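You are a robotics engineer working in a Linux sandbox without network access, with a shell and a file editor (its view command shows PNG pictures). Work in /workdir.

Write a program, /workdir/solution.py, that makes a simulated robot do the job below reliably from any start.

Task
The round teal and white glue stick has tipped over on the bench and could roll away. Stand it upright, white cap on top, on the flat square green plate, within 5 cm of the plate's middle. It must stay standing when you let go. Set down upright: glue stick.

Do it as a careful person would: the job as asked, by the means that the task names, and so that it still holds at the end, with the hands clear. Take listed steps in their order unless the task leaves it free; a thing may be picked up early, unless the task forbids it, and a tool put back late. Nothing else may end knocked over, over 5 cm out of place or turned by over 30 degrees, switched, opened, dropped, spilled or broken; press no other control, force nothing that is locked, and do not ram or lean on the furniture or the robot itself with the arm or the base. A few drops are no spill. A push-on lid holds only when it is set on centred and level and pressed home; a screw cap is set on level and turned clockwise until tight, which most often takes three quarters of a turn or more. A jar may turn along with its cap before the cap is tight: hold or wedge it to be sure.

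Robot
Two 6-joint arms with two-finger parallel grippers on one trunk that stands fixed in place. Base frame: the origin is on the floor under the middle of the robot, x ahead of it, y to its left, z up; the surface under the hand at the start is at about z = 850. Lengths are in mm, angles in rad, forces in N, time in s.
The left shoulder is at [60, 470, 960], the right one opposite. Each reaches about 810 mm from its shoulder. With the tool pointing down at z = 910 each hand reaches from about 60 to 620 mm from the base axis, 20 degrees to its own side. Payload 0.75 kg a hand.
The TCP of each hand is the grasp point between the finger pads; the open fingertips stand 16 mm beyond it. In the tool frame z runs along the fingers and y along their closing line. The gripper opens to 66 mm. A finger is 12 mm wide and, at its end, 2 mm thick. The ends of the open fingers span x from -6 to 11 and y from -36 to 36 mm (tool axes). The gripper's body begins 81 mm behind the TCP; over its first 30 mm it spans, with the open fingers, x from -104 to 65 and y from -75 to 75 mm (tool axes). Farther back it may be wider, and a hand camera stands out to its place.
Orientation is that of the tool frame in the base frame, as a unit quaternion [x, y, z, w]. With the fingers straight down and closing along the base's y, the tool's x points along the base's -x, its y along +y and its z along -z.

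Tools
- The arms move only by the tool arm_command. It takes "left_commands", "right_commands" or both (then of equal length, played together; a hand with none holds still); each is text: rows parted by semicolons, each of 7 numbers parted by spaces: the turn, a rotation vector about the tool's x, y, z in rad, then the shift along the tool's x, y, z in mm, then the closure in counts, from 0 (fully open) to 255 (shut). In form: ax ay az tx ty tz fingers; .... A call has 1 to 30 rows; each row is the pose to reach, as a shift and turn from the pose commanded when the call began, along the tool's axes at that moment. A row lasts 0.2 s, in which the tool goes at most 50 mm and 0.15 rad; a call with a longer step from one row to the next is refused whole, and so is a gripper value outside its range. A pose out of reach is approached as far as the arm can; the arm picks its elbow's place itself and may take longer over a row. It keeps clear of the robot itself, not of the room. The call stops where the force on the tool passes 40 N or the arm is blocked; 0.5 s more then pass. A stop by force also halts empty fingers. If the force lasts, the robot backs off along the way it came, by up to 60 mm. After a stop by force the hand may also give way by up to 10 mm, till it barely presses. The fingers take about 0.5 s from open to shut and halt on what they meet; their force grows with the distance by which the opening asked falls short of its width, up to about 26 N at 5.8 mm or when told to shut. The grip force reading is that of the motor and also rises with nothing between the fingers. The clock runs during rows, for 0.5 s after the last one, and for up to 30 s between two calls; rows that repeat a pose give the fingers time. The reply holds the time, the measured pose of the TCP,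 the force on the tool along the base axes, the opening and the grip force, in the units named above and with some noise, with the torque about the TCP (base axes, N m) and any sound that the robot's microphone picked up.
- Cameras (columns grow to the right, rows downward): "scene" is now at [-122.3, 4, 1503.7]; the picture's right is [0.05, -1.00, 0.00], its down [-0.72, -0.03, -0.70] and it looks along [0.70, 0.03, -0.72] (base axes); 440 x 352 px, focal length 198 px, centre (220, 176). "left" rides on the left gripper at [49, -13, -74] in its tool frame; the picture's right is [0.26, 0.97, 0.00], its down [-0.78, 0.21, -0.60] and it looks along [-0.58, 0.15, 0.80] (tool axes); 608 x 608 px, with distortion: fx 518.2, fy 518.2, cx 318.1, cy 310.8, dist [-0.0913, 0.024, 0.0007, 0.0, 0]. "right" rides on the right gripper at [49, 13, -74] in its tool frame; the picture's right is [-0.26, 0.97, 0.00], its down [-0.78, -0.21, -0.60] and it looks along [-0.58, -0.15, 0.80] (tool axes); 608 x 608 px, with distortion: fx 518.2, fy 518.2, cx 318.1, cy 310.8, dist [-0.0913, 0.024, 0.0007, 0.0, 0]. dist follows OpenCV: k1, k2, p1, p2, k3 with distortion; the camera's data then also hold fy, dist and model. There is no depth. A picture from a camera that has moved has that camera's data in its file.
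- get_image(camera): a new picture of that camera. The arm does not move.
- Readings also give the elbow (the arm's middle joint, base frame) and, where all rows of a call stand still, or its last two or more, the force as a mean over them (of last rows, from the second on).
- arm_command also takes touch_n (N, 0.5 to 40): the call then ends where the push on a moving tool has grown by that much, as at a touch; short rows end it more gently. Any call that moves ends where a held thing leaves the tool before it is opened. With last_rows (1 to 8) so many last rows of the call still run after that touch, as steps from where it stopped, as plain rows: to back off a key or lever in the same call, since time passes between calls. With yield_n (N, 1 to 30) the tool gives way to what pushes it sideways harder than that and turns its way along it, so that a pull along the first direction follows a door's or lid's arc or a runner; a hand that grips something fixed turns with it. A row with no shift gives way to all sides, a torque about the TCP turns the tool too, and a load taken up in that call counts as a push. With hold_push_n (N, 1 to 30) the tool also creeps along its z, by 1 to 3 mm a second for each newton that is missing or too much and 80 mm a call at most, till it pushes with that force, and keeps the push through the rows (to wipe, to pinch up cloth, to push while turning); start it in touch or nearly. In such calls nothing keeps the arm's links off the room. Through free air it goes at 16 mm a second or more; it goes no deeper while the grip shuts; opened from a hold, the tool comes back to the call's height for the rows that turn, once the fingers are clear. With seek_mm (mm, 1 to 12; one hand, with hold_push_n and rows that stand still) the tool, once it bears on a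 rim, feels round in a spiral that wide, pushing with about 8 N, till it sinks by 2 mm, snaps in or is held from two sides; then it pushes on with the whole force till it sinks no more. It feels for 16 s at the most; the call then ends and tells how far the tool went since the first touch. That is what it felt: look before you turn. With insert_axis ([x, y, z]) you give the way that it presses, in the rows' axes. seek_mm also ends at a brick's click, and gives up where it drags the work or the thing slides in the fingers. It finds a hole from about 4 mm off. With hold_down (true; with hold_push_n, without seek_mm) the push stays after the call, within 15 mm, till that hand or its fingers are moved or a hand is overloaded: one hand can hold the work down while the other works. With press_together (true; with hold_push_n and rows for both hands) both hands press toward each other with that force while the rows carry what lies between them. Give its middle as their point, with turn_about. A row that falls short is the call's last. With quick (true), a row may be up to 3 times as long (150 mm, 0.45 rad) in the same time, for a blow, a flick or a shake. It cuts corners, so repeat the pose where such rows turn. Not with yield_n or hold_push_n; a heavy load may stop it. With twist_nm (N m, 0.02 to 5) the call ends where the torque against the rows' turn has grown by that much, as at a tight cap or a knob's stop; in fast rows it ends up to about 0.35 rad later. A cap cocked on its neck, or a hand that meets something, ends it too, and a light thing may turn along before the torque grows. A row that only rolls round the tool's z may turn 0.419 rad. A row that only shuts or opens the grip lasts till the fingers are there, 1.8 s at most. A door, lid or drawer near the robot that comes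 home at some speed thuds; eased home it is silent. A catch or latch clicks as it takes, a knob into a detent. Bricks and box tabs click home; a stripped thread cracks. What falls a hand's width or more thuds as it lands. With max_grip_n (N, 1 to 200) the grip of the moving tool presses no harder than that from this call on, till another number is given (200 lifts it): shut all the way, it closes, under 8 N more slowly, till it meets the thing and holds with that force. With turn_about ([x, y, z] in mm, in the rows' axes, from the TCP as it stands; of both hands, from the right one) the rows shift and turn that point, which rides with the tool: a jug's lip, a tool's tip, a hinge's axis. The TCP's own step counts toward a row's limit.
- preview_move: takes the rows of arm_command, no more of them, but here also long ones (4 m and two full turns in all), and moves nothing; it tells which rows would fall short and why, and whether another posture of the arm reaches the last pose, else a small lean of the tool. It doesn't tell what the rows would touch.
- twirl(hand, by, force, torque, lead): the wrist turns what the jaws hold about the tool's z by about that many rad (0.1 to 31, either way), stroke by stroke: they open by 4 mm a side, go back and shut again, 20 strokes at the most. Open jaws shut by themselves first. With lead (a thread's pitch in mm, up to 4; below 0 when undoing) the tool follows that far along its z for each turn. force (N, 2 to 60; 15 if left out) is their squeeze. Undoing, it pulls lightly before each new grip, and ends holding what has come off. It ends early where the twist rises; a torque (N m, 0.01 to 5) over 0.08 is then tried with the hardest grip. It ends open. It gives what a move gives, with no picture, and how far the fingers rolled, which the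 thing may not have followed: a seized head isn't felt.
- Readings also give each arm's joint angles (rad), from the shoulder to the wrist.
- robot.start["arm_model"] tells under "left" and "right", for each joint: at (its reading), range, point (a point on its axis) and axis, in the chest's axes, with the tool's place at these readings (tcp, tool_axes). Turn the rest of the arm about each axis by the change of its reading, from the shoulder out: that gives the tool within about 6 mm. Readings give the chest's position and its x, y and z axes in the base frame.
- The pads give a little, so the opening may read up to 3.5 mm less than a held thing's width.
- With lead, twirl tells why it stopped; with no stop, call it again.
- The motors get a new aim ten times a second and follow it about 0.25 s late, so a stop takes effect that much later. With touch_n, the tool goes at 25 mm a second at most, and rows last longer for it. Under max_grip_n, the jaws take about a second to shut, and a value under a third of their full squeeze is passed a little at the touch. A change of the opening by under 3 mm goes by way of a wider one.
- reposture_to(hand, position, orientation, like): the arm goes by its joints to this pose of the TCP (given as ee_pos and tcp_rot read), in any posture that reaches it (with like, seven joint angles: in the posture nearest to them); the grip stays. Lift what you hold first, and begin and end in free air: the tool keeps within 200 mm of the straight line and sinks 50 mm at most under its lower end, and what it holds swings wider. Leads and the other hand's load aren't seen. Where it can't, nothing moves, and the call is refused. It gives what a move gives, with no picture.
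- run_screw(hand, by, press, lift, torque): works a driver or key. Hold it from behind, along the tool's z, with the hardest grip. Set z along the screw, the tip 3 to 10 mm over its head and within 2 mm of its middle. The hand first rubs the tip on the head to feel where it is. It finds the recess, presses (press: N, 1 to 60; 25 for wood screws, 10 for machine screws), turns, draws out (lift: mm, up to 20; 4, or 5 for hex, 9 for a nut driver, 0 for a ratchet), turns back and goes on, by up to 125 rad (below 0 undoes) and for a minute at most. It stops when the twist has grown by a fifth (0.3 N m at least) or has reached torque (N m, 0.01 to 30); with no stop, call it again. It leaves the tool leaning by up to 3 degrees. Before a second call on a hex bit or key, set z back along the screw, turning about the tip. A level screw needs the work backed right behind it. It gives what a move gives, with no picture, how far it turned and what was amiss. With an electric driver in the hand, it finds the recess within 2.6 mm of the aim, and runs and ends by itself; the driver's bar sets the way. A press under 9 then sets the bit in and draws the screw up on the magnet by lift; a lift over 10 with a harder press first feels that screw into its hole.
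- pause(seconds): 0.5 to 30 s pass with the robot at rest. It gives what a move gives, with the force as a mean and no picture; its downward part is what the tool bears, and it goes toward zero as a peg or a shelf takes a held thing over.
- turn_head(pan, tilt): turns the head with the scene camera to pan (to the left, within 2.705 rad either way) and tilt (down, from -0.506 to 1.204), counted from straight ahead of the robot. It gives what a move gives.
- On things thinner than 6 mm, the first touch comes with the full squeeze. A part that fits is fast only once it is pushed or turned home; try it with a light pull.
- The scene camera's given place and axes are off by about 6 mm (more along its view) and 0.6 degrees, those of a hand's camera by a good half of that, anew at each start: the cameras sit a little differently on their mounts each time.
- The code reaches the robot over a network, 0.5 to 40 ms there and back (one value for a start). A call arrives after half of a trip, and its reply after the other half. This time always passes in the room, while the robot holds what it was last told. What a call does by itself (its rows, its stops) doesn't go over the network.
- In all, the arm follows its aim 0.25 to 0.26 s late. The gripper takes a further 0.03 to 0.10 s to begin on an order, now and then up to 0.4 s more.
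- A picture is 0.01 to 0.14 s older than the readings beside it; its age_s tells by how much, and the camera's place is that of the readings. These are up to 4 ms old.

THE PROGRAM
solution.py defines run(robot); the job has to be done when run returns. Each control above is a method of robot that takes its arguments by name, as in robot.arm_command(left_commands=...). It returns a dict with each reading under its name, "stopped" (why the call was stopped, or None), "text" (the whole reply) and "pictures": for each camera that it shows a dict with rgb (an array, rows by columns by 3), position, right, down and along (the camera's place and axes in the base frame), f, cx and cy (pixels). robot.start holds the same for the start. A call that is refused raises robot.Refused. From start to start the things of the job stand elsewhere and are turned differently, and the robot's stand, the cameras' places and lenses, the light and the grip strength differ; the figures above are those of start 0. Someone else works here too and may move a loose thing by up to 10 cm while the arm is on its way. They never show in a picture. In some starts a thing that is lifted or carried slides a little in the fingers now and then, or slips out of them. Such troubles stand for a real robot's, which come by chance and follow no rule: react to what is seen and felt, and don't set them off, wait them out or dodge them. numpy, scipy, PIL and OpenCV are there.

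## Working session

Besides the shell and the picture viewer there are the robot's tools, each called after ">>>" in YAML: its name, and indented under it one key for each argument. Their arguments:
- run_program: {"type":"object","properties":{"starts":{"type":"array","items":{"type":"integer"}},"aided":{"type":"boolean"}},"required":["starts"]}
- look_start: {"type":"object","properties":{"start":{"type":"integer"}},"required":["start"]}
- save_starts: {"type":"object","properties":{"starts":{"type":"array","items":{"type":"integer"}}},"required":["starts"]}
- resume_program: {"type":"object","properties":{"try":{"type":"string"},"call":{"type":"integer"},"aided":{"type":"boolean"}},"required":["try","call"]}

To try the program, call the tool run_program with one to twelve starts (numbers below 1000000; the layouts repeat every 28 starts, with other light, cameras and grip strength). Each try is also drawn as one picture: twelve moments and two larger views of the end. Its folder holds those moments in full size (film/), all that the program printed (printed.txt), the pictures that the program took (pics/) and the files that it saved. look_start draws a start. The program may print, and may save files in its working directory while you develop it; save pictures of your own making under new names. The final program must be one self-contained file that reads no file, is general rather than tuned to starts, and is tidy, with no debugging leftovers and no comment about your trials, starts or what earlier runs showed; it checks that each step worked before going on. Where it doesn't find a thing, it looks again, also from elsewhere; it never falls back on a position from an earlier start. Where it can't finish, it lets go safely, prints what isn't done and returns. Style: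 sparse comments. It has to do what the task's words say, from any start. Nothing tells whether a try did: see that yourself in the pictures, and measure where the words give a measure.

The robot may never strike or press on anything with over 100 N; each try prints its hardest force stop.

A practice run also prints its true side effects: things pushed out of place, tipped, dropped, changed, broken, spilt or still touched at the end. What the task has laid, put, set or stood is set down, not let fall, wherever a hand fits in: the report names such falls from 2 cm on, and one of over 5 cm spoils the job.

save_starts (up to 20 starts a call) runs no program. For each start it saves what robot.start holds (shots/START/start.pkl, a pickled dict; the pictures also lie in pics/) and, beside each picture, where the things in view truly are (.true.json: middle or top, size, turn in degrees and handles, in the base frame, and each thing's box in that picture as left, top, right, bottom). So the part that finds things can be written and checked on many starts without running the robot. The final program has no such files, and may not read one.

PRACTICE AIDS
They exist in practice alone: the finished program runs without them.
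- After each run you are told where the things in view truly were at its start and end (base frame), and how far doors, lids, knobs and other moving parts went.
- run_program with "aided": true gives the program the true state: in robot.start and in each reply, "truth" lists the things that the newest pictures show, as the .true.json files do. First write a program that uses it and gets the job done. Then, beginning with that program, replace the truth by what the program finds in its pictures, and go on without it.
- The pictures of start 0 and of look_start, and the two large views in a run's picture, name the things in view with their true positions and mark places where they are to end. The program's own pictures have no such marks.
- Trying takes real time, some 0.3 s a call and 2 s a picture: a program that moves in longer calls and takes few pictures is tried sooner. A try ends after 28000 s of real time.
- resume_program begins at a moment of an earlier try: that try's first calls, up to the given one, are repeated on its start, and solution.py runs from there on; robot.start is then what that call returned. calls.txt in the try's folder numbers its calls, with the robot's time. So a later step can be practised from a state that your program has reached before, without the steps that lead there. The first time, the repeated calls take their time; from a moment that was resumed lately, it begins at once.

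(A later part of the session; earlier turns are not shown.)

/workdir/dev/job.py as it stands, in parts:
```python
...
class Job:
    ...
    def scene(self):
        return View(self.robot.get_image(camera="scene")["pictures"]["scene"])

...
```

```bash
cd /workdir; cat runs/007_start11/log.txt | cut -c1-230; ls runs/007_start11 runs/007_start11/pics; cat shots/0/pics/000_scene.true.json | head -c 2500
```

```text
   t 1.9 l [ 332.7  469.2 1097.8] err [ 2.7 -0.6 -2.1] [-0.3  0.8 -0.2] F [13.8 -0.5  6.6] w 66.0 q [-0.   -0.27  1.73  0.01  1.7  -0.01]  []
   t 5.0 r [ 332.5 -469.  1096.3] err [ 2.5  1.2 -3.6] [ 1.   1.  -0.1] F [12.7  0.6  7.2] w 66.3 q [-0.01 -0.27  1.74  0.02  1.69 -0.01]  []
survey [ 365.9 -130.6  852. ] (array([412.7, 316.9, 862.5]), array([-0.5,  0.9,  0. ]), np.float64(0.9052453068097431))
   t 9.9 l [ 405.1  332.8 1034.1] err [-0.   2.8  7.1] [-0.4 -0.6 -0.4] F [1.2 1.  7. ] w 66.0 q [ 0.21 -0.16  1.9   0.36  1.11  2.18]  []
SEEN hover [427.2 308.7 870.5] [-0.64  0.77 -0.06] y -14.6 z 178.6 s 0.4 lean 22.4 sc 0.96 true [[424.0, 320.0, 863.0], [404.0, 351.0, 863.0], 90]
   t 11.6 l [422.1 315.8 940.6] err [-0.1  1.1  5.9] [-0.4 -0.8 -0.2] F [1.5 0.6 6.3] w 66.0 q [ 0.26 -0.04  2.12  0.45  0.68  2.22]  []
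SEEN hover [426.1 319.3 868. ] [-0.66  0.75 -0.05] y -5.9 z 80.6 s 7.2 lean 25.9 sc 0.96 true [[424.0, 320.0, 863.0], [404.0, 351.0, 863.0], 90]
   t 13.9 l [423.3 321.7 888.6] err [ 2.2 -2.5  6.5] [-0.8 -0.7 -0.5] F [ 2.7 -1.3  7.7] w 56.1 q [0.25 0.07 2.19 0.56 0.54 2.09]  []
SEEN near [428.1 325.7 868. ] [-0.66  0.75 -0.05] y -6.5 z 22.8 s 35.8 lean 25.6 sc 0.85 true [[424.0, 320.0, 863.0], [404.0, 351.0, 863.0], 90]
   t 14.9 l [423.5 321.6 885.9] err [ 2.4 -2.6  6.3] [-0.7 -0.5 -0.3] F [ 1.9 -1.2  6.9] w 56.1 q [0.25 0.07 2.19 0.57 0.53 2.09]  []
   t 15.6 l [423.1 321.7 884.1] err [ 2.  -2.5  7. ] [-0.7 -0.8 -0.2] F [ 2.7 -0.2  7.2] w 56.1 q [0.25 0.08 2.2  0.58 0.53 2.08]  []
   t 16.3 l [423.3 321.9 881.7] err [ 2.2 -2.3  7.1] [-0.7 -0.7 -0.3] F [ 2.4 -1.   7.1] w 56.1 q [0.25 0.08 2.2  0.59 0.52 2.07]  []
   t 17.0 l [423.6 321.8 879.3] err [ 2.5 -2.4  7.2] [-0.8 -0.6 -0.4] F [ 2.8 -1.   7.5] w 56.1 q [0.25 0.09 2.2  0.6  0.51 2.06]  []
   t 17.7 l [423.8 322.1 877.2] err [ 2.7 -2.1  7.6] [-0.8 -0.7 -0.1] F [2.7 0.4 6.8] w 56.1 q [0.25 0.1  2.21 0.6  0.5  2.05]  []
   t 18.4 l [423.6 321.8 874. ] err [ 2.5 -2.4  6.9] [-0.8 -0.7 -0.1] F [ 2.7 -1.5  6.3] w 56.1 q [0.25 0.1  2.21 0.61 0.5  2.04]  []
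   t 19.1 l [423.5 321.9 872. ] err [ 2.4 -2.3  7.4] [-0.7 -0.7 -0.2] F [ 3.7 -0.5  8. ] w 56.1 q [0.25 0.11 2.21 0.62 0.49 2.03]  []
   t 19.9 l [423.6 322.  871.4] err [ 2.5 -2.2  9.3] [-0.8 -0.9 -0.2] F [ 0.2  4.1 14.5] w 56.1 q [0.25 0.11 2.21 0.63 0.48 2.02]  []
   t 20.6 l [423.9 322.  871.4] err [ 2.8 -2.2 11.8] [-0.8 -1.  -0.5] F [-3.2  6.3 20.3] w 56.4 q [0.25 0.11 2.21 0.64 0.48 2.  ]  []
TOUCH 2 4.4 17.2/7.7 14.5/6.9 12.7/7.2 10.3/7.1 7.9/7.5 5.8/6.8 2.6/6.3 0.6/8.0 0.0/14.5 0.0/20.3
   t 21.2 l [423.7 322.3 871.3] err [ 2.6 -1.9  7.3] [-0.9 -0.8 -0. ] F [-4.1  3.1 10.1] w 56.2 q [0.24 0.11 2.21 0.64 0.48 2.02]  []
SEEN down [428.6 328.1 868. ] [-0.66  0.75 -0.04] y -7.6 z 3.6 s 43.6 lean 26.1 sc 0.64 true [[424.0, 320.0, 863.0], [404.0, 351.0, 863.0], 90]
   t 22.3 l [423.6 322.4 871.3] err [ 2.5 -1.8  6.3] [-1.  -0.7  0.2] F [-3.2  3.2  6.4] w 56.2 q [0.24 0.11 2.21 0.64 0.48 2.02]  []
   t 23.7 l [421.5 320.3 870.8] err [ 0.4 -3.9  5.8] [-0.7 -0.5 -0.3] F [-4.2 -0.5  6.2] w 23.4 q [0.25 0.11 2.21 0.62 0.49 2.03]  []
SEEN shut [421.9 323.  868.3] [-0.63  0.77 -0.04] y -1.9 z 2.7 s 43.5 lean 25.9 sc 0.60 true [[417.0, 316.0, 863.0], [399.0, 347.0, 863.0], 90]
   t 25.5 l [416.1 324.2 903.8] err [ -5.    0.  -11.2] [-0.1  1.7 -0.2] F [ -0.7  -1.9 -11.9] w 23.4 q [0.25 0.03 2.17 0.48 0.63 2.19]  []
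SEEN lift None [[412.0, 322.0, 895.0], [393.0, 353.0, 897.0], 88]
   t 31.8 l [ 369.2 -127.9  964.4] err [ 3.8 -0.4  7.8] [-0.2 -0.4  0.6] F [ 0.6 -3.7  4.7] w 23.2 q [ 1.22  0.65  1.3  -1.33  0.44  1.56]  []
SEEN over [ 371.2 -132.8  961.5] [ 0.07 -0.02  1.  ] y -2.2 z 5.3 s 47.2 lean 21.6 sc 0.77 true [[374.0, -139.0, 964.0], [372.0, -143.0, 1000.0], 7]
plate [ 365.9 -130.6  852. ] None
   t 33.9 l [ 361.9 -127.1  921.7] err [ 1.9 -1.8  6.4] [-0.5 -0.1 -0.3] F [ 1.6 -4.5  4.5] w 23.2 q [ 1.23  0.71  1.4  -1.83  0.44  2.04]  []
SEEN low [ 364.  -132.   919.3] [0.01 0.   1.  ] y -2.1 z 5.3 s 47.0 lean 21.5 sc 0.80 true [[365.0, -141.0, 924.0], [360.0, -144.0, 960.0], 8]
   t 35.0 l [ 361.7 -127.   918.7] err [ 1.7 -1.7  5.9] [-0.3 -0.2 -0.3] F [ 1.2 -2.6  5.1] w 23.2 q [ 1.23  0.71  1.41 -1.85  0.44  2.05]  []
   t 35.8 l [ 361.6 -127.3  916.6] err [ 1.6 -2.   6.3] [-0.3 -0.2 -0.3] F [ 1.  -2.2  5.7] w 23.2 q [ 1.23  0.72  1.41 -1.86  0.44  2.06]  []
   t 36.5 l [ 361.6 -127.4  913.9] err [ 1.6 -2.1  6.1] [-0.3 -0.2 -0.3] F [ 2.6 -2.8  3.9] w 23.2 q [ 1.23  0.72  1.41 -1.87  0.45  2.08]  []
   t 37.1 l [ 361.6 -127.4  911.8] err [ 1.6 -2.1  6.5] [-0.3 -0.2 -0.3] F [ 1.6 -2.   5.3] w 23.2 q [ 1.23  0.73  1.41 -1.88  0.45  2.09]  []
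   t 37.9 l [ 361.6 -127.3  909.1] err [ 1.6 -2.   6.3] [-0.3 -0.2 -0.3] F [ 2.4 -3.3  4.4] w 23.2 q [ 1.23  0.73  1.41 -1.89  0.45  2.1 ]  []
   t 38.6 l [ 361.2 -127.1  906.5] err [ 1.2 -1.8  6.2] [-0.3 -0.2 -0.4] F [ 1.9 -4.1  4.3] w 23.2 q [ 1.23  0.73  1.41 -1.9   0.45  2.11]  []
   t 39.3 l [ 361.  -126.7  903.3] err [ 1.  -1.4  5.5] [-0.3 -0.2 -0.4] F [1.2 0.3 5. ] w 23.2 q [ 1.23  0.74  1.41 -1.91  0.45  2.12]  []
   t 40.0 l [ 361.5 -126.8  901.7] err [ 1.5 -1.5  6.4] [-0.3 -0.2 -0.3] F [ 2.3 -2.4  4.8] w 23.2 q [ 1.23  0.74  1.41 -1.92  0.45  2.13]  []
   t 40.7 l [ 361.3 -126.8  899.1] err [ 1.3 -1.5  6.3] [-0.3 -0.2 -0.4] F [ 2.4 -2.7  5.3] w 23.2 q [ 1.23  0.75  1.41 -1.93  0.46  2.15]  []
   t 41.4 l [ 361.3 -126.8  897.3] err [ 1.3 -1.5  7. ] [-0.3 -0.2 -0.3] F [ 1.  -1.1  5.3] w 23.2 q [ 1.23  0.75  1.41 -1.94  0.46  2.16]  []
   t 42.1 l [ 361.4 -126.9  897.1] err [ 1.4 -1.6  9.3] [-0.6 -0.5 -0.3] F [ 1.3 -5.2  5.5] w 23.2 q [ 1.23  0.75  1.42 -1.96  0.46  2.18]  []
   t 42.8 l [ 361.5 -126.8  897. ] err [ 1.5 -1.5 11.7] [-0.7 -0.5 -0.1] F [-2.1  4.9  7. ] w 23.2 q [ 1.23  0.75  1.42 -1.97  0.46  2.18]  []
   t 43.5 l [ 361.7 -127.   896.9] err [ 1.7 -1.7 14.1] [-0.9 -0.7 -0.2] F [-2.9  7.2 10.5] w 23.2 q [ 1.23  0.76  1.42 -1.98  0.47  2.19]  []
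   t 44.2 l [ 362.1 -127.   896.9] err [ 2.1 -1.7 16.6] [-0.9 -0.8 -0.2] F [-2.3  7.4 10.9] w 23.2 q [ 1.23  0.76  1.42 -1.98  0.47  2.2 ]  []
TOUCH 4 9.6 24.8/4.5 21.8/5.1 19.7/5.7 17.0/3.9 14.9/5.3 12.2/4.4 9.6/4.3 6.4/5.0 4.8/4.8 2.2/5.3 0.4/5.3 0.2/5.5 0.1/7.0 0.0/10.5 0.0/10.9
   t 44.9 l [ 362.  -126.6  897. ] err [ 2.  -1.3  7.1] [-0.7 -0.8 -0.1] F [ 1.1 -1.   3.3] w 23.2 q [ 1.23  0.76  1.42 -1.97  0.47  2.19]  []
SEEN touch [ 364.1 -131.4  894.9] [-0.01  0.01  1.  ] y -2.0 z 5.2 s 46.7 lean 21.6 sc 0.82 true [[364.0, -142.0, 900.0], [359.0, -144.0, 936.0], 8]
foot [ 364.5 -131.9  848.4] target [ 365.9 -130.6  852. ]
   t 47.6 l [ 361.7 -125.4  894.9] err [ 1.7 -0.1  5. ] [-0.3 -0.6  0. ] F [ 1. -1.  5.] w 65.6 q [ 1.23  0.76  1.42 -1.95  0.47  2.17]  []
   t 49.7 l [312.1 -76.8 899.4] err [  2.7   0.4 -17.9] [2.  0.2 0.3] F [  6.3 -17.2  -7.4] w 65.6 q [ 1.3   0.58  1.72 -2.    0.56  2.28]  []
SEEN back [ 372.2 -124.2  889.2] [0.11 0.07 0.99] y 3.1 z 82.3 s 23.8 lean 21.7 sc 0.97 true [[370.0, -138.0, 898.0], [370.0, -138.0, 935.0], 0]
   t 55.4 l [ 333.1  470.  1097.9] err [ 3.1  0.2 -2. ] [-0.3  0.3  0. ] F [13.1 -0.4  6.1] w 65.6 q [-0.01 -0.27  1.74  0.01  1.69 -0.  ]  []
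end [ 366.1 -130.6  852. ] (array([884.2, -64.1, 862.5]), array([ 0.9, -0.4,  0. ]), np.float64(0.6933398802280427))
runs/007_start11:
calls.txt
film
film.png
log.txt
pics
printed.txt
solution.py

runs/007_start11/pics:
000_left.json
000_left.png
000_right.json
000_right.png
000_scene.json
000_scene.png
005_scene.json
005_scene.png
007_left.json
007_left.png
010_left.json
010_left.png
012_left.json
012_left.png
024_left.json
024_left.png
028_left.json
028_left.png
030_left.json
030_left.png
033_left.json
033_left.png
034_scene.json
034_scene.png
036_left.json
036_left.png
054_left.json
054_left.png
058_left.json
058_left.png
062_scene.json
062_scene.png
{"time_s": 0.0, "things": [{"name": "glue stick", "centre": [474.0, 320.0, 863.0], "size": [25.0, 25.0, 93.0], "yaw": 33.0, "tilt": 90, "foot_top_z": [848.0, 877.0], "box": [150, 173, 167, 183]}, {"name": "smooth build plate", "centre": [435.0, -125.0, 851.0], "size": [310.0, 310.0, 2.0], "yaw": -97.0, "tilt": 0, "foot_top_z": [850.0, 852.0], "box": [214, 163, 296, 227]}, {"name": "funnel", "centre": [327.0, 238.0, 912.0], "size": [135.0, 115.0, 125.0], "yaw": -89.0, "tilt": 0, "foot_top_z": [850.0, 975.0], "box": [149, 186, 184, 220]}, {"name": "glue stick cap", "centre": [454.0, 351.0, 863.0], "size": [26.0, 26.0, 28.0], "yaw": 33.0, "tilt": 90, "foot_top_z": [848.0, 878.0], "box": [144, 178, 152, 185]}, {"name": "cured resin cover", "centre": [580.0, 220.0, 858.0], "size": [130.0, 70.0, 16.0], "yaw": -101.0, "tilt": 0, "foot_top_z": [850.0, 866.0], "box": [170, 158, 194, 172]}]}
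```

View /workdir/start0/pics/000_scene.png

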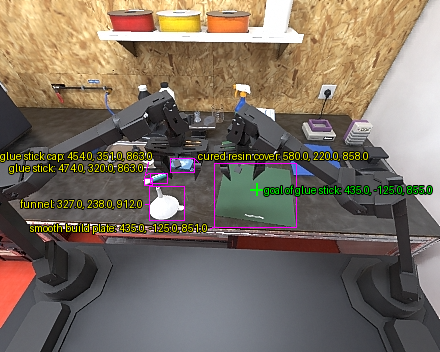

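```bash
cd /workdir; cat dev/mont.py; python3 - <<'E'
import cv2,numpy as np,glob
ims=[]
for s in (5,7,11,12,15):
    f=sorted(glob.glob(f'runs/007_start{s}/pics/*scene.png'))[-1]
    im=cv2.imread(f)[110:240,130:330]
    ims.append(cv2.resize(im,None,fx=3,fy=3,interpolation=cv2.INTER_CUBIC))
ims.append(ims[0]*0)
cv2.imwrite('/tmp/a.png',np.vstack([np.hstack(ims[:3]),np.hstack(ims[3:])]))
E
grep -h "^end" runs/007*/log.txt
```

```text
import sys,cv2,numpy as np
out,cols,size=sys.argv[1],int(sys.argv[2]),int(sys.argv[3])
ims=[]
for f in sys.argv[4:]:
    im=cv2.imread(f);k=size/max(im.shape[:2]);im=cv2.resize(im,None,fx=k,fy=k,interpolation=cv2.INTER_AREA if k<1 else cv2.INTER_CUBIC)
    c=np.zeros((size,size,3),np.uint8);c[:im.shape[0],:im.shape[1]]=im[:size,:size]
    cv2.putText(c,'/'.join(f.split('/')[1:]).replace('pics/','').replace('.png','').replace('start','s'),(3,14),0,0.45,(0,255,255),1);ims.append(c)
while len(ims)%cols: ims.append(ims[0]*0)
cv2.imwrite(out,np.vstack([np.hstack(ims[k:k+cols]) for k in range(0,len(ims),cols)]))
end [ 366.1 -130.6  852. ] (array([884.2, -64.1, 862.5]), array([ 0.9, -0.4,  0. ]), np.float64(0.6933398802280427))
end [ 365.4 -156.6  852. ] (array([ 358.9, -169.7,  852. ]), array([0., 0., 1.]), np.float64(0.8230957791010538))
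end [ 347.  -128.4  852. ] (array([ 369.9, -121.6,  852. ]), array([0., 0., 1.]), np.float64(0.842223186969757))
end [ 383.3 -241.3  852. ] (array([ 384.5, -220.1,  852. ]), array([0., 0., 1.]), np.float64(0.8364689059257506))
end [ 392.9 -124.9  852. ] (array([ 383.1, -118.5,  852. ]), array([0., 0., 1.]), np.float64(0.7541093893845876))
```

View /tmp/a.png

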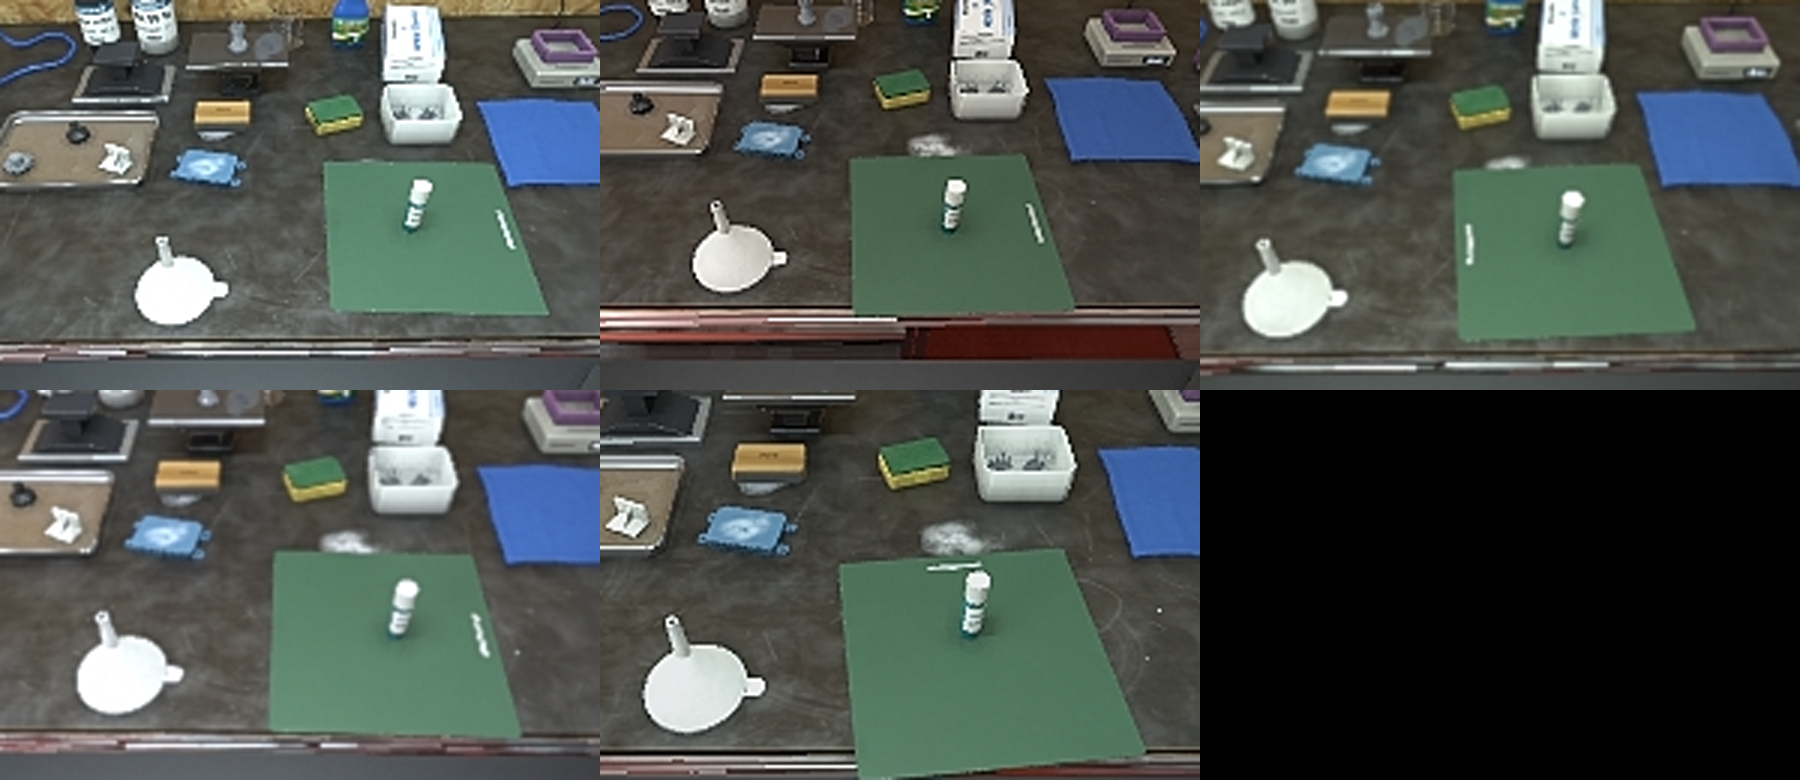

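>>> run_program:
  starts: [13,14,16,17,18,19,20,21,22,23,24,25]
  aided: true

```text
start 13: the program ran to its end; ended at 57 s after 55 calls; force stops 0; side effects: none; picture: runs/008_start13/film.png
truly, at the start (base frame, mm): glue stick middle [474.0, 270.0, 863.0], turned 33.0 degrees; smooth build plate middle [419.0, -99.0, 851.0], turned -96.0 degrees; funnel middle [327.0, 188.0, 912.0], turned -89.0 degrees; glue stick cap middle [454.0, 301.0, 863.0], turned 33.0 degrees; cured resin cover middle [580.0, 170.0, 858.0], turned -101.0 degrees; resin bracket middle [595.0, 340.0, 870.0], turned -114.0 degrees
truly, at the end (base frame, mm): glue stick middle [435.0, -98.0, 898.0], turned -49.0 degrees; smooth build plate middle [419.0, -99.0, 851.0], turned -96.0 degrees; funnel middle [327.0, 188.0, 912.0], turned -89.0 degrees; resin gear middle [595.0, 520.0, 867.0], turned -90.0 degrees; resin bracket middle [595.0, 340.0, 870.0], turned -114.0 degrees; steel drip tray middle [635.0, 430.0, 860.0], turned -90.0 degrees; microfibre cloth middle [652.0, -482.0, 853.0], its own corners [[532.0, -359.0, 853.0], [527.0, -593.0, 854.0], [764.0, -600.0, 853.0], [769.0, -366.0, 853.0]], 100% lying open; resin knob middle [675.0, 430.0, 871.0], turned -78.0 degrees; glue stick cap middle [435.0, -98.0, 935.0], turned -49.0 degrees; worn build platform middle [620.0, -730.0, 895.0], turned -90.0 degrees
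truly, parts that move: top drawer unit drawer slides from 0 (shut) to 375 (open) mm: 0 at the start, 0 to 0 on the way, 0 at the end; second drawer unit drawer slides from 0 (shut) to 375 (open) mm: 0 at the start, 0 to 0 on the way, 0 at the end

start 14: the program ran to its end; ended at 56 s after 49 calls; force stops 0; side effects: none; picture: runs/008_start14/film.png
truly, at the start (base frame, mm): glue stick middle [424.0, 270.0, 863.0], turned 33.0 degrees; smooth build plate middle [388.0, -151.0, 851.0], turned -98.0 degrees; funnel middle [277.0, 188.0, 912.0], turned -89.0 degrees; glue stick cap middle [404.0, 301.0, 863.0], turned 33.0 degrees; cured resin cover middle [530.0, 170.0, 858.0], turned -101.0 degrees; resin bracket middle [545.0, 340.0, 870.0], turned -114.0 degrees; sanding block middle [670.0, 150.0, 865.0], turned -90.0 degrees
truly, at the end (base frame, mm): glue stick middle [380.0, -157.0, 898.0], turned -55.0 degrees; smooth build plate middle [388.0, -151.0, 851.0], turned -98.0 degrees; resin gear middle [545.0, 520.0, 867.0], turned -90.0 degrees; resin bracket middle [545.0, 340.0, 870.0], turned -114.0 degrees; funnel middle [277.0, 188.0, 912.0], turned -89.0 degrees; steel drip tray middle [585.0, 430.0, 860.0], turned -90.0 degrees; glue stick cap middle [380.0, -157.0, 935.0], turned -55.0 degrees; microfibre cloth middle [602.0, -482.0, 853.0], its own corners [[482.0, -359.0, 853.0], [477.0, -593.0, 854.0], [714.0, -600.0, 853.0], [719.0, -366.0, 853.0]], 100% lying open; resin knob middle [625.0, 430.0, 871.0], turned -78.0 degrees; worn build platform middle [570.0, -730.0, 895.0], turned -90.0 degrees; cured resin cover middle [530.0, 170.0, 858.0], turned -101.0 degrees; blow gun middle [670.0, 705.0,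 863.0], turned -90.0 degrees
truly, parts that move: top drawer unit drawer slides from 0 (shut) to 375 (open) mm: 0 at the start, 0 to 0 on the way, 0 at the end

start 16: the program ran to its end; ended at 56 s after 47 calls; force stops 0; side effects: none; picture: runs/008_start16/film.png
truly, at the start (base frame, mm): glue stick middle [424.0, 220.0, 863.0], turned 33.0 degrees; smooth build plate middle [342.0, -169.0, 851.0], turned -102.0 degrees; funnel middle [277.0, 138.0, 912.0], turned -89.0 degrees; glue stick cap middle [404.0, 251.0, 863.0], turned 33.0 degrees; cured resin cover middle [530.0, 120.0, 858.0], turned -101.0 degrees; resin bracket middle [545.0, 290.0, 870.0], turned -114.0 degrees
truly, at the end (base frame, mm): glue stick middle [339.0, -161.0, 898.0], turned -58.0 degrees; smooth build plate middle [342.0, -169.0, 851.0], turned -102.0 degrees; resin gear middle [545.0, 470.0, 867.0], turned -90.0 degrees; glue stick cap middle [339.0, -161.0, 935.0], turned -58.0 degrees; steel drip tray middle [585.0, 380.0, 860.0], turned -90.0 degrees; resin bracket middle [545.0, 290.0, 870.0], turned -114.0 degrees; microfibre cloth middle [602.0, -532.0, 853.0], its own corners [[482.0, -409.0, 853.0], [477.0, -643.0, 854.0], [714.0, -650.0, 853.0], [719.0, -416.0, 853.0]], 100% lying open; resin knob middle [625.0, 380.0, 871.0], turned -78.0 degrees; funnel middle [277.0, 138.0, 912.0], turned -89.0 degrees; blow gun middle [670.0, 655.0, 863.0], turned -90.0 degrees; blow gun trigger middle [651.0, 634.0, 862.0], turned to -0.0 degrees (shut 0.0, open 12.0); scrap tub middle [650.0, -280.0, 880.0], turned -90.0 degrees; worn build platform middle [570.0, -780.0, 895.0], turned -90.0 degrees; support scrap middle [675.0, -307.0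, 865.0], turned -45.0 degrees
truly, parts that move: blow gun trigger turns from 0 (shut) to 12 (open) degrees: -0 at the start, -0 to -0 on the way, -0 at the end; top drawer unit drawer slides from 0 (shut) to 375 (open) mm: 0 at the start, 0 to 0 on the way, 0 at the end

start 17: the program ran to its end; ended at 55 s after 49 calls; force stops 0; side effects: none; picture: runs/008_start17/film.png
truly, at the start (base frame, mm): glue stick middle [524.0, 220.0, 863.0], turned 33.0 degrees; smooth build plate middle [470.0, -126.0, 851.0], turned -88.0 degrees; funnel middle [377.0, 138.0, 912.0], turned -89.0 degrees; glue stick cap middle [504.0, 251.0, 863.0], turned 33.0 degrees; cured resin cover middle [630.0, 120.0, 858.0], turned -101.0 degrees
truly, at the end (base frame, mm): glue stick middle [496.0, -105.0, 898.0], turned -42.0 degrees; smooth build plate middle [470.0, -126.0, 851.0], turned -88.0 degrees; funnel middle [377.0, 138.0, 912.0], turned -89.0 degrees; resin gear middle [645.0, 470.0, 867.0], turned -90.0 degrees; resin bracket middle [645.0, 290.0, 870.0], turned -114.0 degrees; glue stick cap middle [496.0, -105.0, 935.0], turned -42.0 degrees; steel drip tray middle [685.0, 380.0, 860.0], turned -90.0 degrees; microfibre cloth middle [702.0, -532.0, 853.0], its own corners [[582.0, -409.0, 853.0], [577.0, -643.0, 854.0], [814.0, -650.0, 853.0], [819.0, -416.0, 853.0]], 100% lying open
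truly, parts that move: top drawer unit drawer slides from 0 (shut) to 375 (open) mm: 0 at the start, 0 to 0 on the way, 0 at the end; second drawer unit drawer slides from 0 (shut) to 375 (open) mm: 0 at the start, 0 to 0 on the way, 0 at the end

start 18: the program ran to its end; ended at 56 s after 48 calls; force stops 0; side effects: none; picture: runs/008_start18/film.png
truly, at the start (base frame, mm): glue stick middle [474.0, 220.0, 863.0], turned 33.0 degrees; smooth build plate middle [434.0, -168.0, 851.0], turned -71.0 degrees; funnel middle [327.0, 138.0, 912.0], turned -89.0 degrees; glue stick cap middle [454.0, 251.0, 863.0], turned 33.0 degrees; cured resin cover middle [580.0, 120.0, 858.0], turned -101.0 degrees; resin bracket middle [595.0, 290.0, 870.0], turned -114.0 degrees
truly, at the end (base frame, mm): glue stick middle [430.0, -169.0, 898.0], turned -50.0 degrees; smooth build plate middle [434.0, -168.0, 851.0], turned -71.0 degrees; resin gear middle [595.0, 470.0, 867.0], turned -90.0 degrees; glue stick cap middle [430.0, -169.0, 935.0], turned -50.0 degrees; funnel middle [327.0, 138.0, 912.0], turned -89.0 degrees; steel drip tray middle [635.0, 380.0, 860.0], turned -90.0 degrees; resin bracket middle [595.0, 290.0, 870.0], turned -114.0 degrees; microfibre cloth middle [652.0, -532.0, 853.0], its own corners [[532.0, -409.0, 853.0], [527.0, -643.0, 854.0], [764.0, -650.0, 853.0], [769.0, -416.0, 853.0]], 100% lying open; resin knob middle [675.0, 380.0, 871.0], turned -78.0 degrees
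truly, parts that move: top drawer unit drawer slides from 0 (shut) to 375 (open) mm: 0 at the start, 0 to 0 on the way, 0 at the end; second drawer unit drawer slides from 0 (shut) to 375 (open) mm: 0 at the start, 0 to 0 on the way, 0 at the end

start 19: the program ran to its end; ended at 54 s after 48 calls; force stops 0; side effects: none; picture: runs/008_start19/film.png
truly, at the start (base frame, mm): glue stick middle [524.0, 220.0, 863.0], turned 33.0 degrees; smooth build plate middle [459.0, -193.0, 851.0], turned 160.0 degrees; funnel middle [377.0, 138.0, 912.0], turned -89.0 degrees; resin gear middle [645.0, 470.0, 867.0], turned -90.0 degrees
truly, at the end (base frame, mm): glue stick middle [443.0, -177.0, 898.0], turned -63.0 degrees; smooth build plate middle [459.0, -193.0, 851.0], turned 160.0 degrees; glue stick cap middle [443.0, -177.0, 935.0], turned -63.0 degrees; resin gear middle [645.0, 470.0, 867.0], turned -90.0 degrees; funnel middle [377.0, 138.0, 912.0], turned -89.0 degrees; resin bracket middle [645.0, 290.0, 870.0], turned -114.0 degrees; steel drip tray middle [685.0, 380.0, 860.0], turned -90.0 degrees; microfibre cloth middle [702.0, -532.0, 853.0], its own corners [[582.0, -409.0, 853.0], [577.0, -643.0, 854.0], [814.0, -650.0, 853.0], [819.0, -416.0, 853.0]], 100% lying open
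truly, parts that move: top drawer unit drawer slides from 0 (shut) to 375 (open) mm: 0 at the start, 0 to 0 on the way, 0 at the end; second drawer unit drawer slides from 0 (shut) to 375 (open) mm: 0 at the start, 0 to 0 on the way, 0 at the end

start 20: the program ran to its end; ended at 52 s after 46 calls; force stops 0; side effects: none; picture: runs/008_start20/film.png
truly, at the start (base frame, mm): glue stick middle [524.0, 270.0, 863.0], turned 33.0 degrees; smooth build plate middle [432.0, -151.0, 851.0], turned 168.0 degrees; funnel middle [377.0, 188.0, 912.0], turned -89.0 degrees
truly, at the end (base frame, mm): glue stick middle [441.0, -149.0, 898.0], turned -51.0 degrees; smooth build plate middle [432.0, -151.0, 851.0], turned 168.0 degrees; funnel middle [377.0, 188.0, 912.0], turned -89.0 degrees; glue stick cap middle [441.0, -149.0, 935.0], turned -51.0 degrees; resin gear middle [645.0, 520.0, 867.0], turned -90.0 degrees; resin bracket middle [645.0, 340.0, 870.0], turned -114.0 degrees; steel drip tray middle [685.0, 430.0, 860.0], turned -90.0 degrees; microfibre cloth middle [702.0, -482.0, 853.0], its own corners [[582.0, -359.0, 853.0], [577.0, -593.0, 854.0], [814.0, -600.0, 853.0], [819.0, -366.0, 853.0]], 100% lying open
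truly, parts that move: top drawer unit drawer slides from 0 (shut) to 375 (open) mm: 0 at the start, 0 to 0 on the way, 0 at the end; second drawer unit drawer slides from 0 (shut) to 375 (open) mm: 0 at the start, 0 to 0 on the way, 0 at the end

start 21: the program ran to its end; ended at 58 s after 51 calls; force stops 0; side effects: none; picture: runs/008_start21/film.png
truly, at the start (base frame, mm): glue stick middle [424.0, 270.0, 863.0], turned 33.0 degrees; smooth build plate middle [336.0, -146.0, 851.0], turned -177.0 degrees; funnel middle [277.0, 188.0, 912.0], turned -89.0 degrees; glue stick cap middle [404.0, 301.0, 863.0], turned 33.0 degrees; cured resin cover middle [530.0, 170.0, 858.0], turned -101.0 degrees; resin bracket middle [545.0, 340.0, 870.0], turned -114.0 degrees; sanding block middle [670.0, 150.0, 865.0], turned -90.0 degrees; steel drip tray middle [585.0, 430.0, 860.0], turned -90.0 degrees
truly, at the end (base frame, mm): glue stick middle [316.0, -167.0, 898.0], turned -60.0 degrees; smooth build plate middle [336.0, -146.0, 851.0], turned -177.0 degrees; resin gear middle [545.0, 520.0, 867.0], turned -90.0 degrees; glue stick cap middle [316.0, -167.0, 936.0], turned -61.0 degrees; resin bracket middle [545.0, 340.0, 870.0], turned -114.0 degrees; steel drip tray middle [585.0, 430.0, 860.0], turned -90.0 degrees; funnel middle [277.0, 188.0, 912.0], turned -89.0 degrees; microfibre cloth middle [602.0, -482.0, 853.0], its own corners [[482.0, -359.0, 853.0], [477.0, -593.0, 854.0], [714.0, -600.0, 853.0], [719.0, -366.0, 853.0]], 100% lying open; resin knob middle [625.0, 430.0, 871.0], turned -78.0 degrees; worn build platform middle [570.0, -730.0, 895.0], turned -90.0 degrees; cured resin cover middle [530.0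, 170.0, 858.0], turned -101.0 degrees; blow gun middle [670.0, 705.0, 863.0], turned -90.0 degrees; blow gun trigger middle [652.0, 683.0, 862.0], turned to -0.0 degrees (shut 0.0, open 12.0)
truly, parts that move: blow gun trigger turns from 0 (shut) to 12 (open) degrees: -0 at the start, -0 to -0 on the way, -0 at the end; top drawer unit drawer slides from 0 (shut) to 375 (open) mm: 0 at the start, 0 to 0 on the way, 0 at the end

start 22: the program ran to its end; ended at 55 s after 51 calls; force stops 0; side effects: none; picture: runs/008_start22/film.png
truly, at the start (base frame, mm): glue stick middle [424.0, 320.0, 863.0], turned 33.0 degrees; smooth build plate middle [384.0, -101.0, 851.0], turned 70.0 degrees; funnel middle [277.0, 238.0, 912.0], turned -89.0 degrees; glue stick cap middle [404.0, 351.0, 863.0], turned 33.0 degrees; cured resin cover middle [530.0, 220.0, 858.0], turned -101.0 degrees; resin bracket middle [545.0, 390.0, 870.0], turned -114.0 degrees; sanding block middle [670.0, 200.0, 865.0], turned -90.0 degrees; steel drip tray middle [585.0, 480.0, 860.0], turned -90.0 degrees; resin knob middle [625.0, 480.0, 871.0], turned -78.0 degrees; sponge middle [670.0, -20.0, 866.0]; top drawer unit drawer middle [387.0, 280.0, 650.0], slid to 0.0 (shut 0.0, open 375.0); scrap tub middle [650.0, -180.0, 880.0], turned -90.0 degrees
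truly, at the end (base frame, mm): glue stick middle [392.0, -100.0, 898.0], turned -50.0 degrees; smooth build plate middle [384.0, -101.0, 851.0], turned 70.0 degrees; funnel middle [277.0, 238.0, 912.0], turned -89.0 degrees; resin bracket middle [545.0, 390.0, 870.0], turned -114.0 degrees; resin gear middle [545.0, 570.0, 867.0], turned -90.0 degrees; steel drip tray middle [585.0, 480.0, 860.0], turned -90.0 degrees; microfibre cloth middle [602.0, -432.0, 853.0], its own corners [[482.0, -309.0, 853.0], [477.0, -543.0, 854.0], [714.0, -550.0, 853.0], [719.0, -316.0, 853.0]], 100% lying open; resin knob middle [625.0, 480.0, 871.0], turned -78.0 degrees; worn build platform middle [570.0, -680.0, 895.0], turned -90.0 degrees; cured resin cover middle [530.0, 220.0, 858.0], turned -101.0 degrees; glue stick cap middle [392.0, -100.0, 935.0], turned -50.0 degrees
truly, parts that move: top drawer unit drawer slides from 0 (shut) to 375 (open) mm: 0 at the start, 0 to 0 on the way, 0 at the end

start 23: the program ran to its end; ended at 52 s after 48 calls; force stops 0; side effects: none; picture: runs/008_start23/film.png
truly, at the start (base frame, mm): glue stick middle [474.0, 270.0, 863.0], turned 33.0 degrees; smooth build plate middle [435.0, -128.0, 851.0], turned 165.0 degrees; funnel middle [327.0, 188.0, 912.0], turned -89.0 degrees; resin gear middle [595.0, 520.0, 867.0], turned -90.0 degrees
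truly, at the end (base frame, mm): glue stick middle [433.0, -123.0, 898.0], turned -50.0 degrees; smooth build plate middle [435.0, -128.0, 851.0], turned 165.0 degrees; funnel middle [327.0, 188.0, 912.0], turned -89.0 degrees; resin gear middle [595.0, 520.0, 867.0], turned -90.0 degrees; resin bracket middle [595.0, 340.0, 870.0], turned -114.0 degrees; steel drip tray middle [635.0, 430.0, 860.0], turned -90.0 degrees; glue stick cap middle [433.0, -123.0, 935.0], turned -50.0 degrees; microfibre cloth middle [652.0, -482.0, 853.0], its own corners [[532.0, -359.0, 853.0], [527.0, -593.0, 854.0], [764.0, -600.0, 853.0], [769.0, -366.0, 853.0]], 100% lying open; resin knob middle [675.0, 430.0, 871.0], turned -78.0 degrees; worn build platform middle [620.0, -730.0, 895.0], turned -90.0 degrees
truly, parts that move: top drawer unit drawer slides from 0 (shut) to 375 (open) mm: 0 at the start, 0 to 0 on the way, 0 at the end; second drawer unit drawer slides from 0 (shut) to 375 (open) mm: 0 at the start, 0 to 0 on the way, 0 at the end

start 24: the program ran to its end; ended at 54 s after 47 calls; force stops 0; side effects: none; picture: runs/008_start24/film.png
truly, at the start (base frame, mm): glue stick middle [474.0, 270.0, 863.0], turned 33.0 degrees; smooth build plate middle [399.0, -109.0, 851.0], turned -168.0 degrees; funnel middle [327.0, 188.0, 912.0], turned -89.0 degrees; glue stick cap middle [454.0, 301.0, 863.0], turned 33.0 degrees; cured resin cover middle [580.0, 170.0, 858.0], turned -101.0 degrees; resin bracket middle [595.0, 340.0, 870.0], turned -114.0 degrees
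truly, at the end (base frame, mm): glue stick middle [410.0, -102.0, 898.0], turned -50.0 degrees; smooth build plate middle [399.0, -109.0, 851.0], turned -168.0 degrees; funnel middle [327.0, 188.0, 912.0], turned -89.0 degrees; resin gear middle [595.0, 520.0, 867.0], turned -90.0 degrees; resin bracket middle [595.0, 340.0, 870.0], turned -114.0 degrees; steel drip tray middle [635.0, 430.0, 860.0], turned -90.0 degrees; microfibre cloth middle [652.0, -482.0, 853.0], its own corners [[532.0, -359.0, 853.0], [527.0, -593.0, 854.0], [764.0, -600.0, 853.0], [769.0, -366.0, 853.0]], 100% lying open; glue stick cap middle [410.0, -102.0, 935.0], turned -50.0 degrees; resin knob middle [675.0, 430.0, 871.0], turned -78.0 degrees; worn build platform middle [620.0, -730.0, 895.0], turned -90.0 degrees
truly, parts that move: top drawer unit drawer slides from 0 (shut) to 375 (open) mm: 0 at the start, 0 to 0 on the way, 0 at the end; second drawer unit drawer slides from 0 (shut) to 375 (open) mm: 0 at the start, 0 to 0 on the way, 0 at the end

start 25: the program ran to its end; ended at 76 s after 67 calls; force stops 0; side effects: none; picture: runs/008_start25/film.png
truly, at the start (base frame, mm): glue stick middle [524.0, 270.0, 863.0], turned 33.0 degrees; smooth build plate middle [459.0, -131.0, 851.0], turned -72.0 degrees; funnel middle [377.0, 188.0, 912.0], turned -89.0 degrees
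truly, at the end (base frame, mm): glue stick middle [475.0, -104.0, 898.0], turned -44.0 degrees; smooth build plate middle [459.0, -131.0, 851.0], turned -72.0 degrees; funnel middle [377.0, 188.0, 912.0], turned -89.0 degrees; resin gear middle [645.0, 520.0, 867.0], turned -90.0 degrees; resin bracket middle [645.0, 340.0, 870.0], turned -114.0 degrees; glue stick cap middle [475.0, -104.0, 935.0], turned -46.0 degrees; steel drip tray middle [685.0, 430.0, 860.0], turned -90.0 degrees; microfibre cloth middle [702.0, -482.0, 853.0], its own corners [[582.0, -359.0, 853.0], [577.0, -593.0, 854.0], [814.0, -600.0, 853.0], [819.0, -366.0, 853.0]], 100% lying open
truly, parts that move: top drawer unit drawer slides from 0 (shut) to 375 (open) mm: 0 at the start, 0 to 0 on the way, 0 at the end; second drawer unit drawer slides from 0 (shut) to 375 (open) mm: 0 at the start, 0 to 0 on the way, 0 at the end
```

```bash
cd /workdir; grep -v "^   t\|^TOUCH" runs/008_start25/log.txt | cut -c1-200; echo; for d in runs/008_*; do echo $d $(grep "SEEN \(shut\|lift\|over\|touch\)" $d/log.txt | sed -E 's/.* z ([-0-9.]+) s ([-0-9.]+) lean ([-0-9.]+) sc ([0-9.]+).*, ([0-9]+)\]$/[z\1 s\2 l\3 sc\4 T\5]/; s/SEEN ([a-z]+) None.*/\1-None/'); done; grep -h "^end" runs/008*/log.txt | cut -c1-140
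```

```text
survey [ 464.8 -119.7  852. ] (array([532.5, 281.7, 862.5]), array([-0.5,  0.9,  0. ]), np.float64(0.8960479584882656))
SEEN hover [528.2 287.3 849.6] [-0.49  0.87  0.05] y 1.2 z 191.2 s -16.2 lean 26.1 sc 0.87 true [[524.0, 270.0, 863.0], [504.0, 301.0, 863.0], 90]
SEEN hover [519.6 277.2 850.2] [-0.47  0.88  0.06] y 16.8 z 74.1 s 31.8 lean 25.0 sc 0.80 true [[524.0, 270.0, 863.0], [504.0, 301.0, 863.0], 90]
SEEN hover [520.2 275.7 852.1] [-0.47  0.88  0.05] y 5.1 z 66.0 s 33.2 lean 24.0 sc 0.83 true [[524.0, 270.0, 863.0], [504.0, 301.0, 863.0], 90]
SEEN near [517.  270.8 852.3] [-0.46  0.89  0.05] y 4.2 z 17.1 s 50.6 lean 24.7 sc 0.67 true [[524.0, 270.0, 863.0], [504.0, 301.0, 863.0], 90]
SEEN down [516.9 270.3 852.3] [-0.46  0.89  0.05] y 4.9 z 12.0 s 52.4 lean 25.1 sc 0.66 true [[524.0, 270.0, 863.0], [504.0, 301.0, 863.0], 90]
SEEN shut None [[528.0, 273.0, 862.0], [508.0, 303.0, 863.0], 90]
survey [ 464.8 -119.9  852. ] (array([535.2, 284.6, 862.5]), array([-0.5,  0.9,  0. ]), np.float64(0.8802679502128933))
SEEN hover [532.6 289.8 849.7] [-0.48  0.87  0.05] y -0.8 z 192.0 s -15.8 lean 26.3 sc 0.86 true [[528.0, 273.0, 863.0], [508.0, 303.0, 863.0], 90]
SEEN hover [523.6 279.3 850. ] [-0.47  0.88  0.06] y 16.8 z 72.1 s 34.3 lean 25.4 sc 0.80 true [[528.0, 273.0, 863.0], [508.0, 303.0, 863.0], 90]
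SEEN hover [524.5 278.4 852.3] [-0.47  0.88  0.06] y 4.4 z 65.0 s 33.4 lean 24.4 sc 0.81 true [[528.0, 273.0, 863.0], [508.0, 303.0, 863.0], 90]
SEEN near [521.2 273.3 852.4] [-0.46  0.89  0.06] y 4.5 z 16.1 s 52.5 lean 24.4 sc 0.62 true [[528.0, 273.0, 863.0], [508.0, 303.0, 863.0], 90]
SEEN down [521.3 273.1 852.7] [-0.46  0.89  0.05] y 4.8 z 11.5 s 53.4 lean 24.5 sc 0.64 true [[528.0, 273.0, 863.0], [508.0, 303.0, 863.0], 90]
SEEN shut [524.3 274.9 850.9] [-0.45  0.89  0.09] y 0.7 z 13.1 s 52.2 lean 26.2 sc 0.52 true [[532.0, 275.0, 862.0], [512.0, 305.0, 863.0], 90]
SEEN lift [518.9 276.5 877.2] [-0.46  0.89  0.08] y -0.2 z 11.0 s 53.8 lean 23.5 sc 0.46 true [[525.0, 275.0, 887.0], [505.0, 306.0, 888.0], 89]
SEEN over [ 466.7 -117.1  948. ] [-0.   -0.02  1.  ] y -0.5 z 10.5 s 55.0 lean 23.2 sc 0.79 true [[478.0, -98.0, 939.0], [481.0, -96.0, 976.0], 6]
plate [ 464.8 -119.9  852. ] [ 464.8 -120.5  852. ]
SEEN low [ 465.1 -118.7  922.3] [-0.01 -0.    1.  ] y -0.2 z 10.1 s 54.4 lean 23.4 sc 0.74 true [[478.0, -99.0, 914.0], [481.0, -96.0, 951.0], 6]
SEEN touch [ 464.  -120.5  906.7] [-0.03  0.01  1.  ] y -0.4 z 9.9 s 54.8 lean 24.9 sc 0.72 true [[477.0, -100.0, 899.0], [480.0, -97.0, 936.0], 6]
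foot [ 465.3 -121.2  860.3] target [ 464.8 -119.9  852. ]
SEEN back [ 456.8 -129.8  906.2] [-0.09 -0.05  0.99] y -12.0 z 86.9 s 23.8 lean 27.9 sc 0.90 true [[475.0, -104.0, 898.0], [475.0, -104.0, 935.0], 0]
end [ 464.8 -119.9  852. ] (array([1020.9, -144.5,  862.5]), array([0.7, 0.7, 0. ]), np.float64(0.6859170551498731))

runs/008_start13 [z5.5 s46.6 l25.9 sc0.74 T90] [z5.4 s46.5 l25.8 sc0.70 T88] [z5.0 s47.5 l26.0 sc0.80 T4] [z4.5 s47.6 l26.0 sc0.80 T5]
runs/008_start14 [z7.9 s50.4 l25.4 sc0.78 T90] [z7.9 s50.2 l25.0 sc0.66 T89] [z7.2 s52.1 l24.9 sc0.80 T2] [z7.2 s51.8 l25.0 sc0.78 T1]
runs/008_start16 [z16.5 s46.0 l25.7 sc0.59 T90] [z15.9 s45.8 l24.8 sc0.61 T89] [z15.5 s47.8 l24.4 sc0.88 T0] [z15.5 s47.4 l24.4 sc0.86 T1]
runs/008_start17 [z3.8 s52.4 l25.3 sc0.55 T90] [z3.8 s52.7 l25.2 sc0.52 T87] [z3.6 s53.3 l25.5 sc0.85 T5] [z3.5 s53.2 l25.5 sc0.79 T3]
runs/008_start18 [z8.3 s48.3 l25.7 sc0.46 T90] [z8.3 s48.4 l25.0 sc0.47 T88] [z6.9 s50.1 l24.8 sc0.74 T2] [z7.3 s49.9 l24.9 sc0.81 T1]
runs/008_start19 [z5.2 s45.7 l26.6 sc0.54 T90] [z5.1 s46.3 l25.3 sc0.48 T88] [z3.9 s47.6 l25.6 sc0.77 T4] [z4.2 s47.1 l25.6 sc0.77 T3]
runs/008_start20 [z4.1 s53.8 l24.9 sc0.62 T90] [z4.6 s53.6 l24.3 sc0.65 T89] [z3.9 s54.6 l24.1 sc0.81 T1] [z3.8 s54.8 l24.5 sc0.80 T0]
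runs/008_start21 [z10.1 s45.8 l25.2 sc0.76 T90] [z10.6 s45.9 l23.3 sc0.48 T89] [z7.7 s47.5 l22.9 sc0.61 T5] [z8.0 s47.1 l22.7 sc0.67 T5]
runs/008_start22 [z3.5 s52.8 l25.7 sc0.60 T90] [z6.6 s51.7 l25.3 sc0.50 T88] [z8.5 s55.7 l24.9 sc0.84 T1] [z7.9 s55.9 l24.8 sc0.79 T0]
runs/008_start23 [z-0.1 s56.4 l25.2 sc0.73 T90] [z-0.1 s56.5 l24.7 sc0.63 T88] [z-0.8 s57.3 l24.8 sc0.77 T3] [z-0.7 s57.2 l24.7 sc0.83 T2]
runs/008_start24 [z8.3 s45.9 l26.1 sc0.74 T90] [z8.6 s45.8 l25.3 sc0.73 T88] [z8.9 s50.2 l25.3 sc0.83 T1] [z8.8 s51.7 l25.3 sc0.79 T1]
runs/008_start25 shut-None [z13.1 s52.2 l26.2 sc0.52 T90] [z11.0 s53.8 l23.5 sc0.46 T89] [z10.5 s55.0 l23.2 sc0.79 T6] [z9.9 s54.8 l24.9 sc0.72 T6]
end [432.5 -88.3 852. ] (array([ 985.4, -140.7,  862.5]), array([0.8, 0.6, 0. ]), np.float64(0.7402547477881114))
end [ 392.3 -150.5  852. ] (array([ 961. , -152.8,  862.5]), array([-0.3,  1. ,  0. ]), np.float64(0.6955073093771934))
end [ 343.  -168.7  852. ] (array([ 338.3, -158.5,  852. ]), array([0., 0., 1.]), np.float64(0.8208225287596383))
end [ 487.6 -113.1  852. ] (array([1035.8, -192.9,  862.5]), array([0.8, 0.6, 0. ]), np.float64(0.7196155242721239))
end [ 441.7 -163.1  852. ] (array([ 432.5, -162. ,  852. ]), array([0., 0., 1.]), np.float64(0.8006971649825573))
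end [ 446.1 -172.8  852. ] (array([ 427.7, -157.3,  852. ]), array([0., 0., 1.]), np.float64(0.780596278031667))
end [ 446.3 -147.   852. ] (array([1037.4, -158.1,  862.5]), array([0.7, 0.7, 0. ]), np.float64(0.7114952138488491))
end [ 328.3 -149.9  852. ] None
end [386.8 -98.8 852. ] (array([ 908. , -106.2,  862.5]), array([0.7, 0.7, 0. ]), np.float64(0.7113084767659504))
end [ 437.6 -121.2  852. ] (array([ 431.5, -114.8,  852. ]), array([0., 0., 1.]), np.float64(0.812250419139862))
end [ 406.9 -103.2  852. ] (array([415.4, -93.8, 852. ]), array([0., 0., 1.]), np.float64(0.8095055793126423))
end [ 464.8 -119.9  852. ] (array([1020.9, -144.5,  862.5]), array([0.7, 0.7, 0. ]), np.float64(0.6859170551498731))
```

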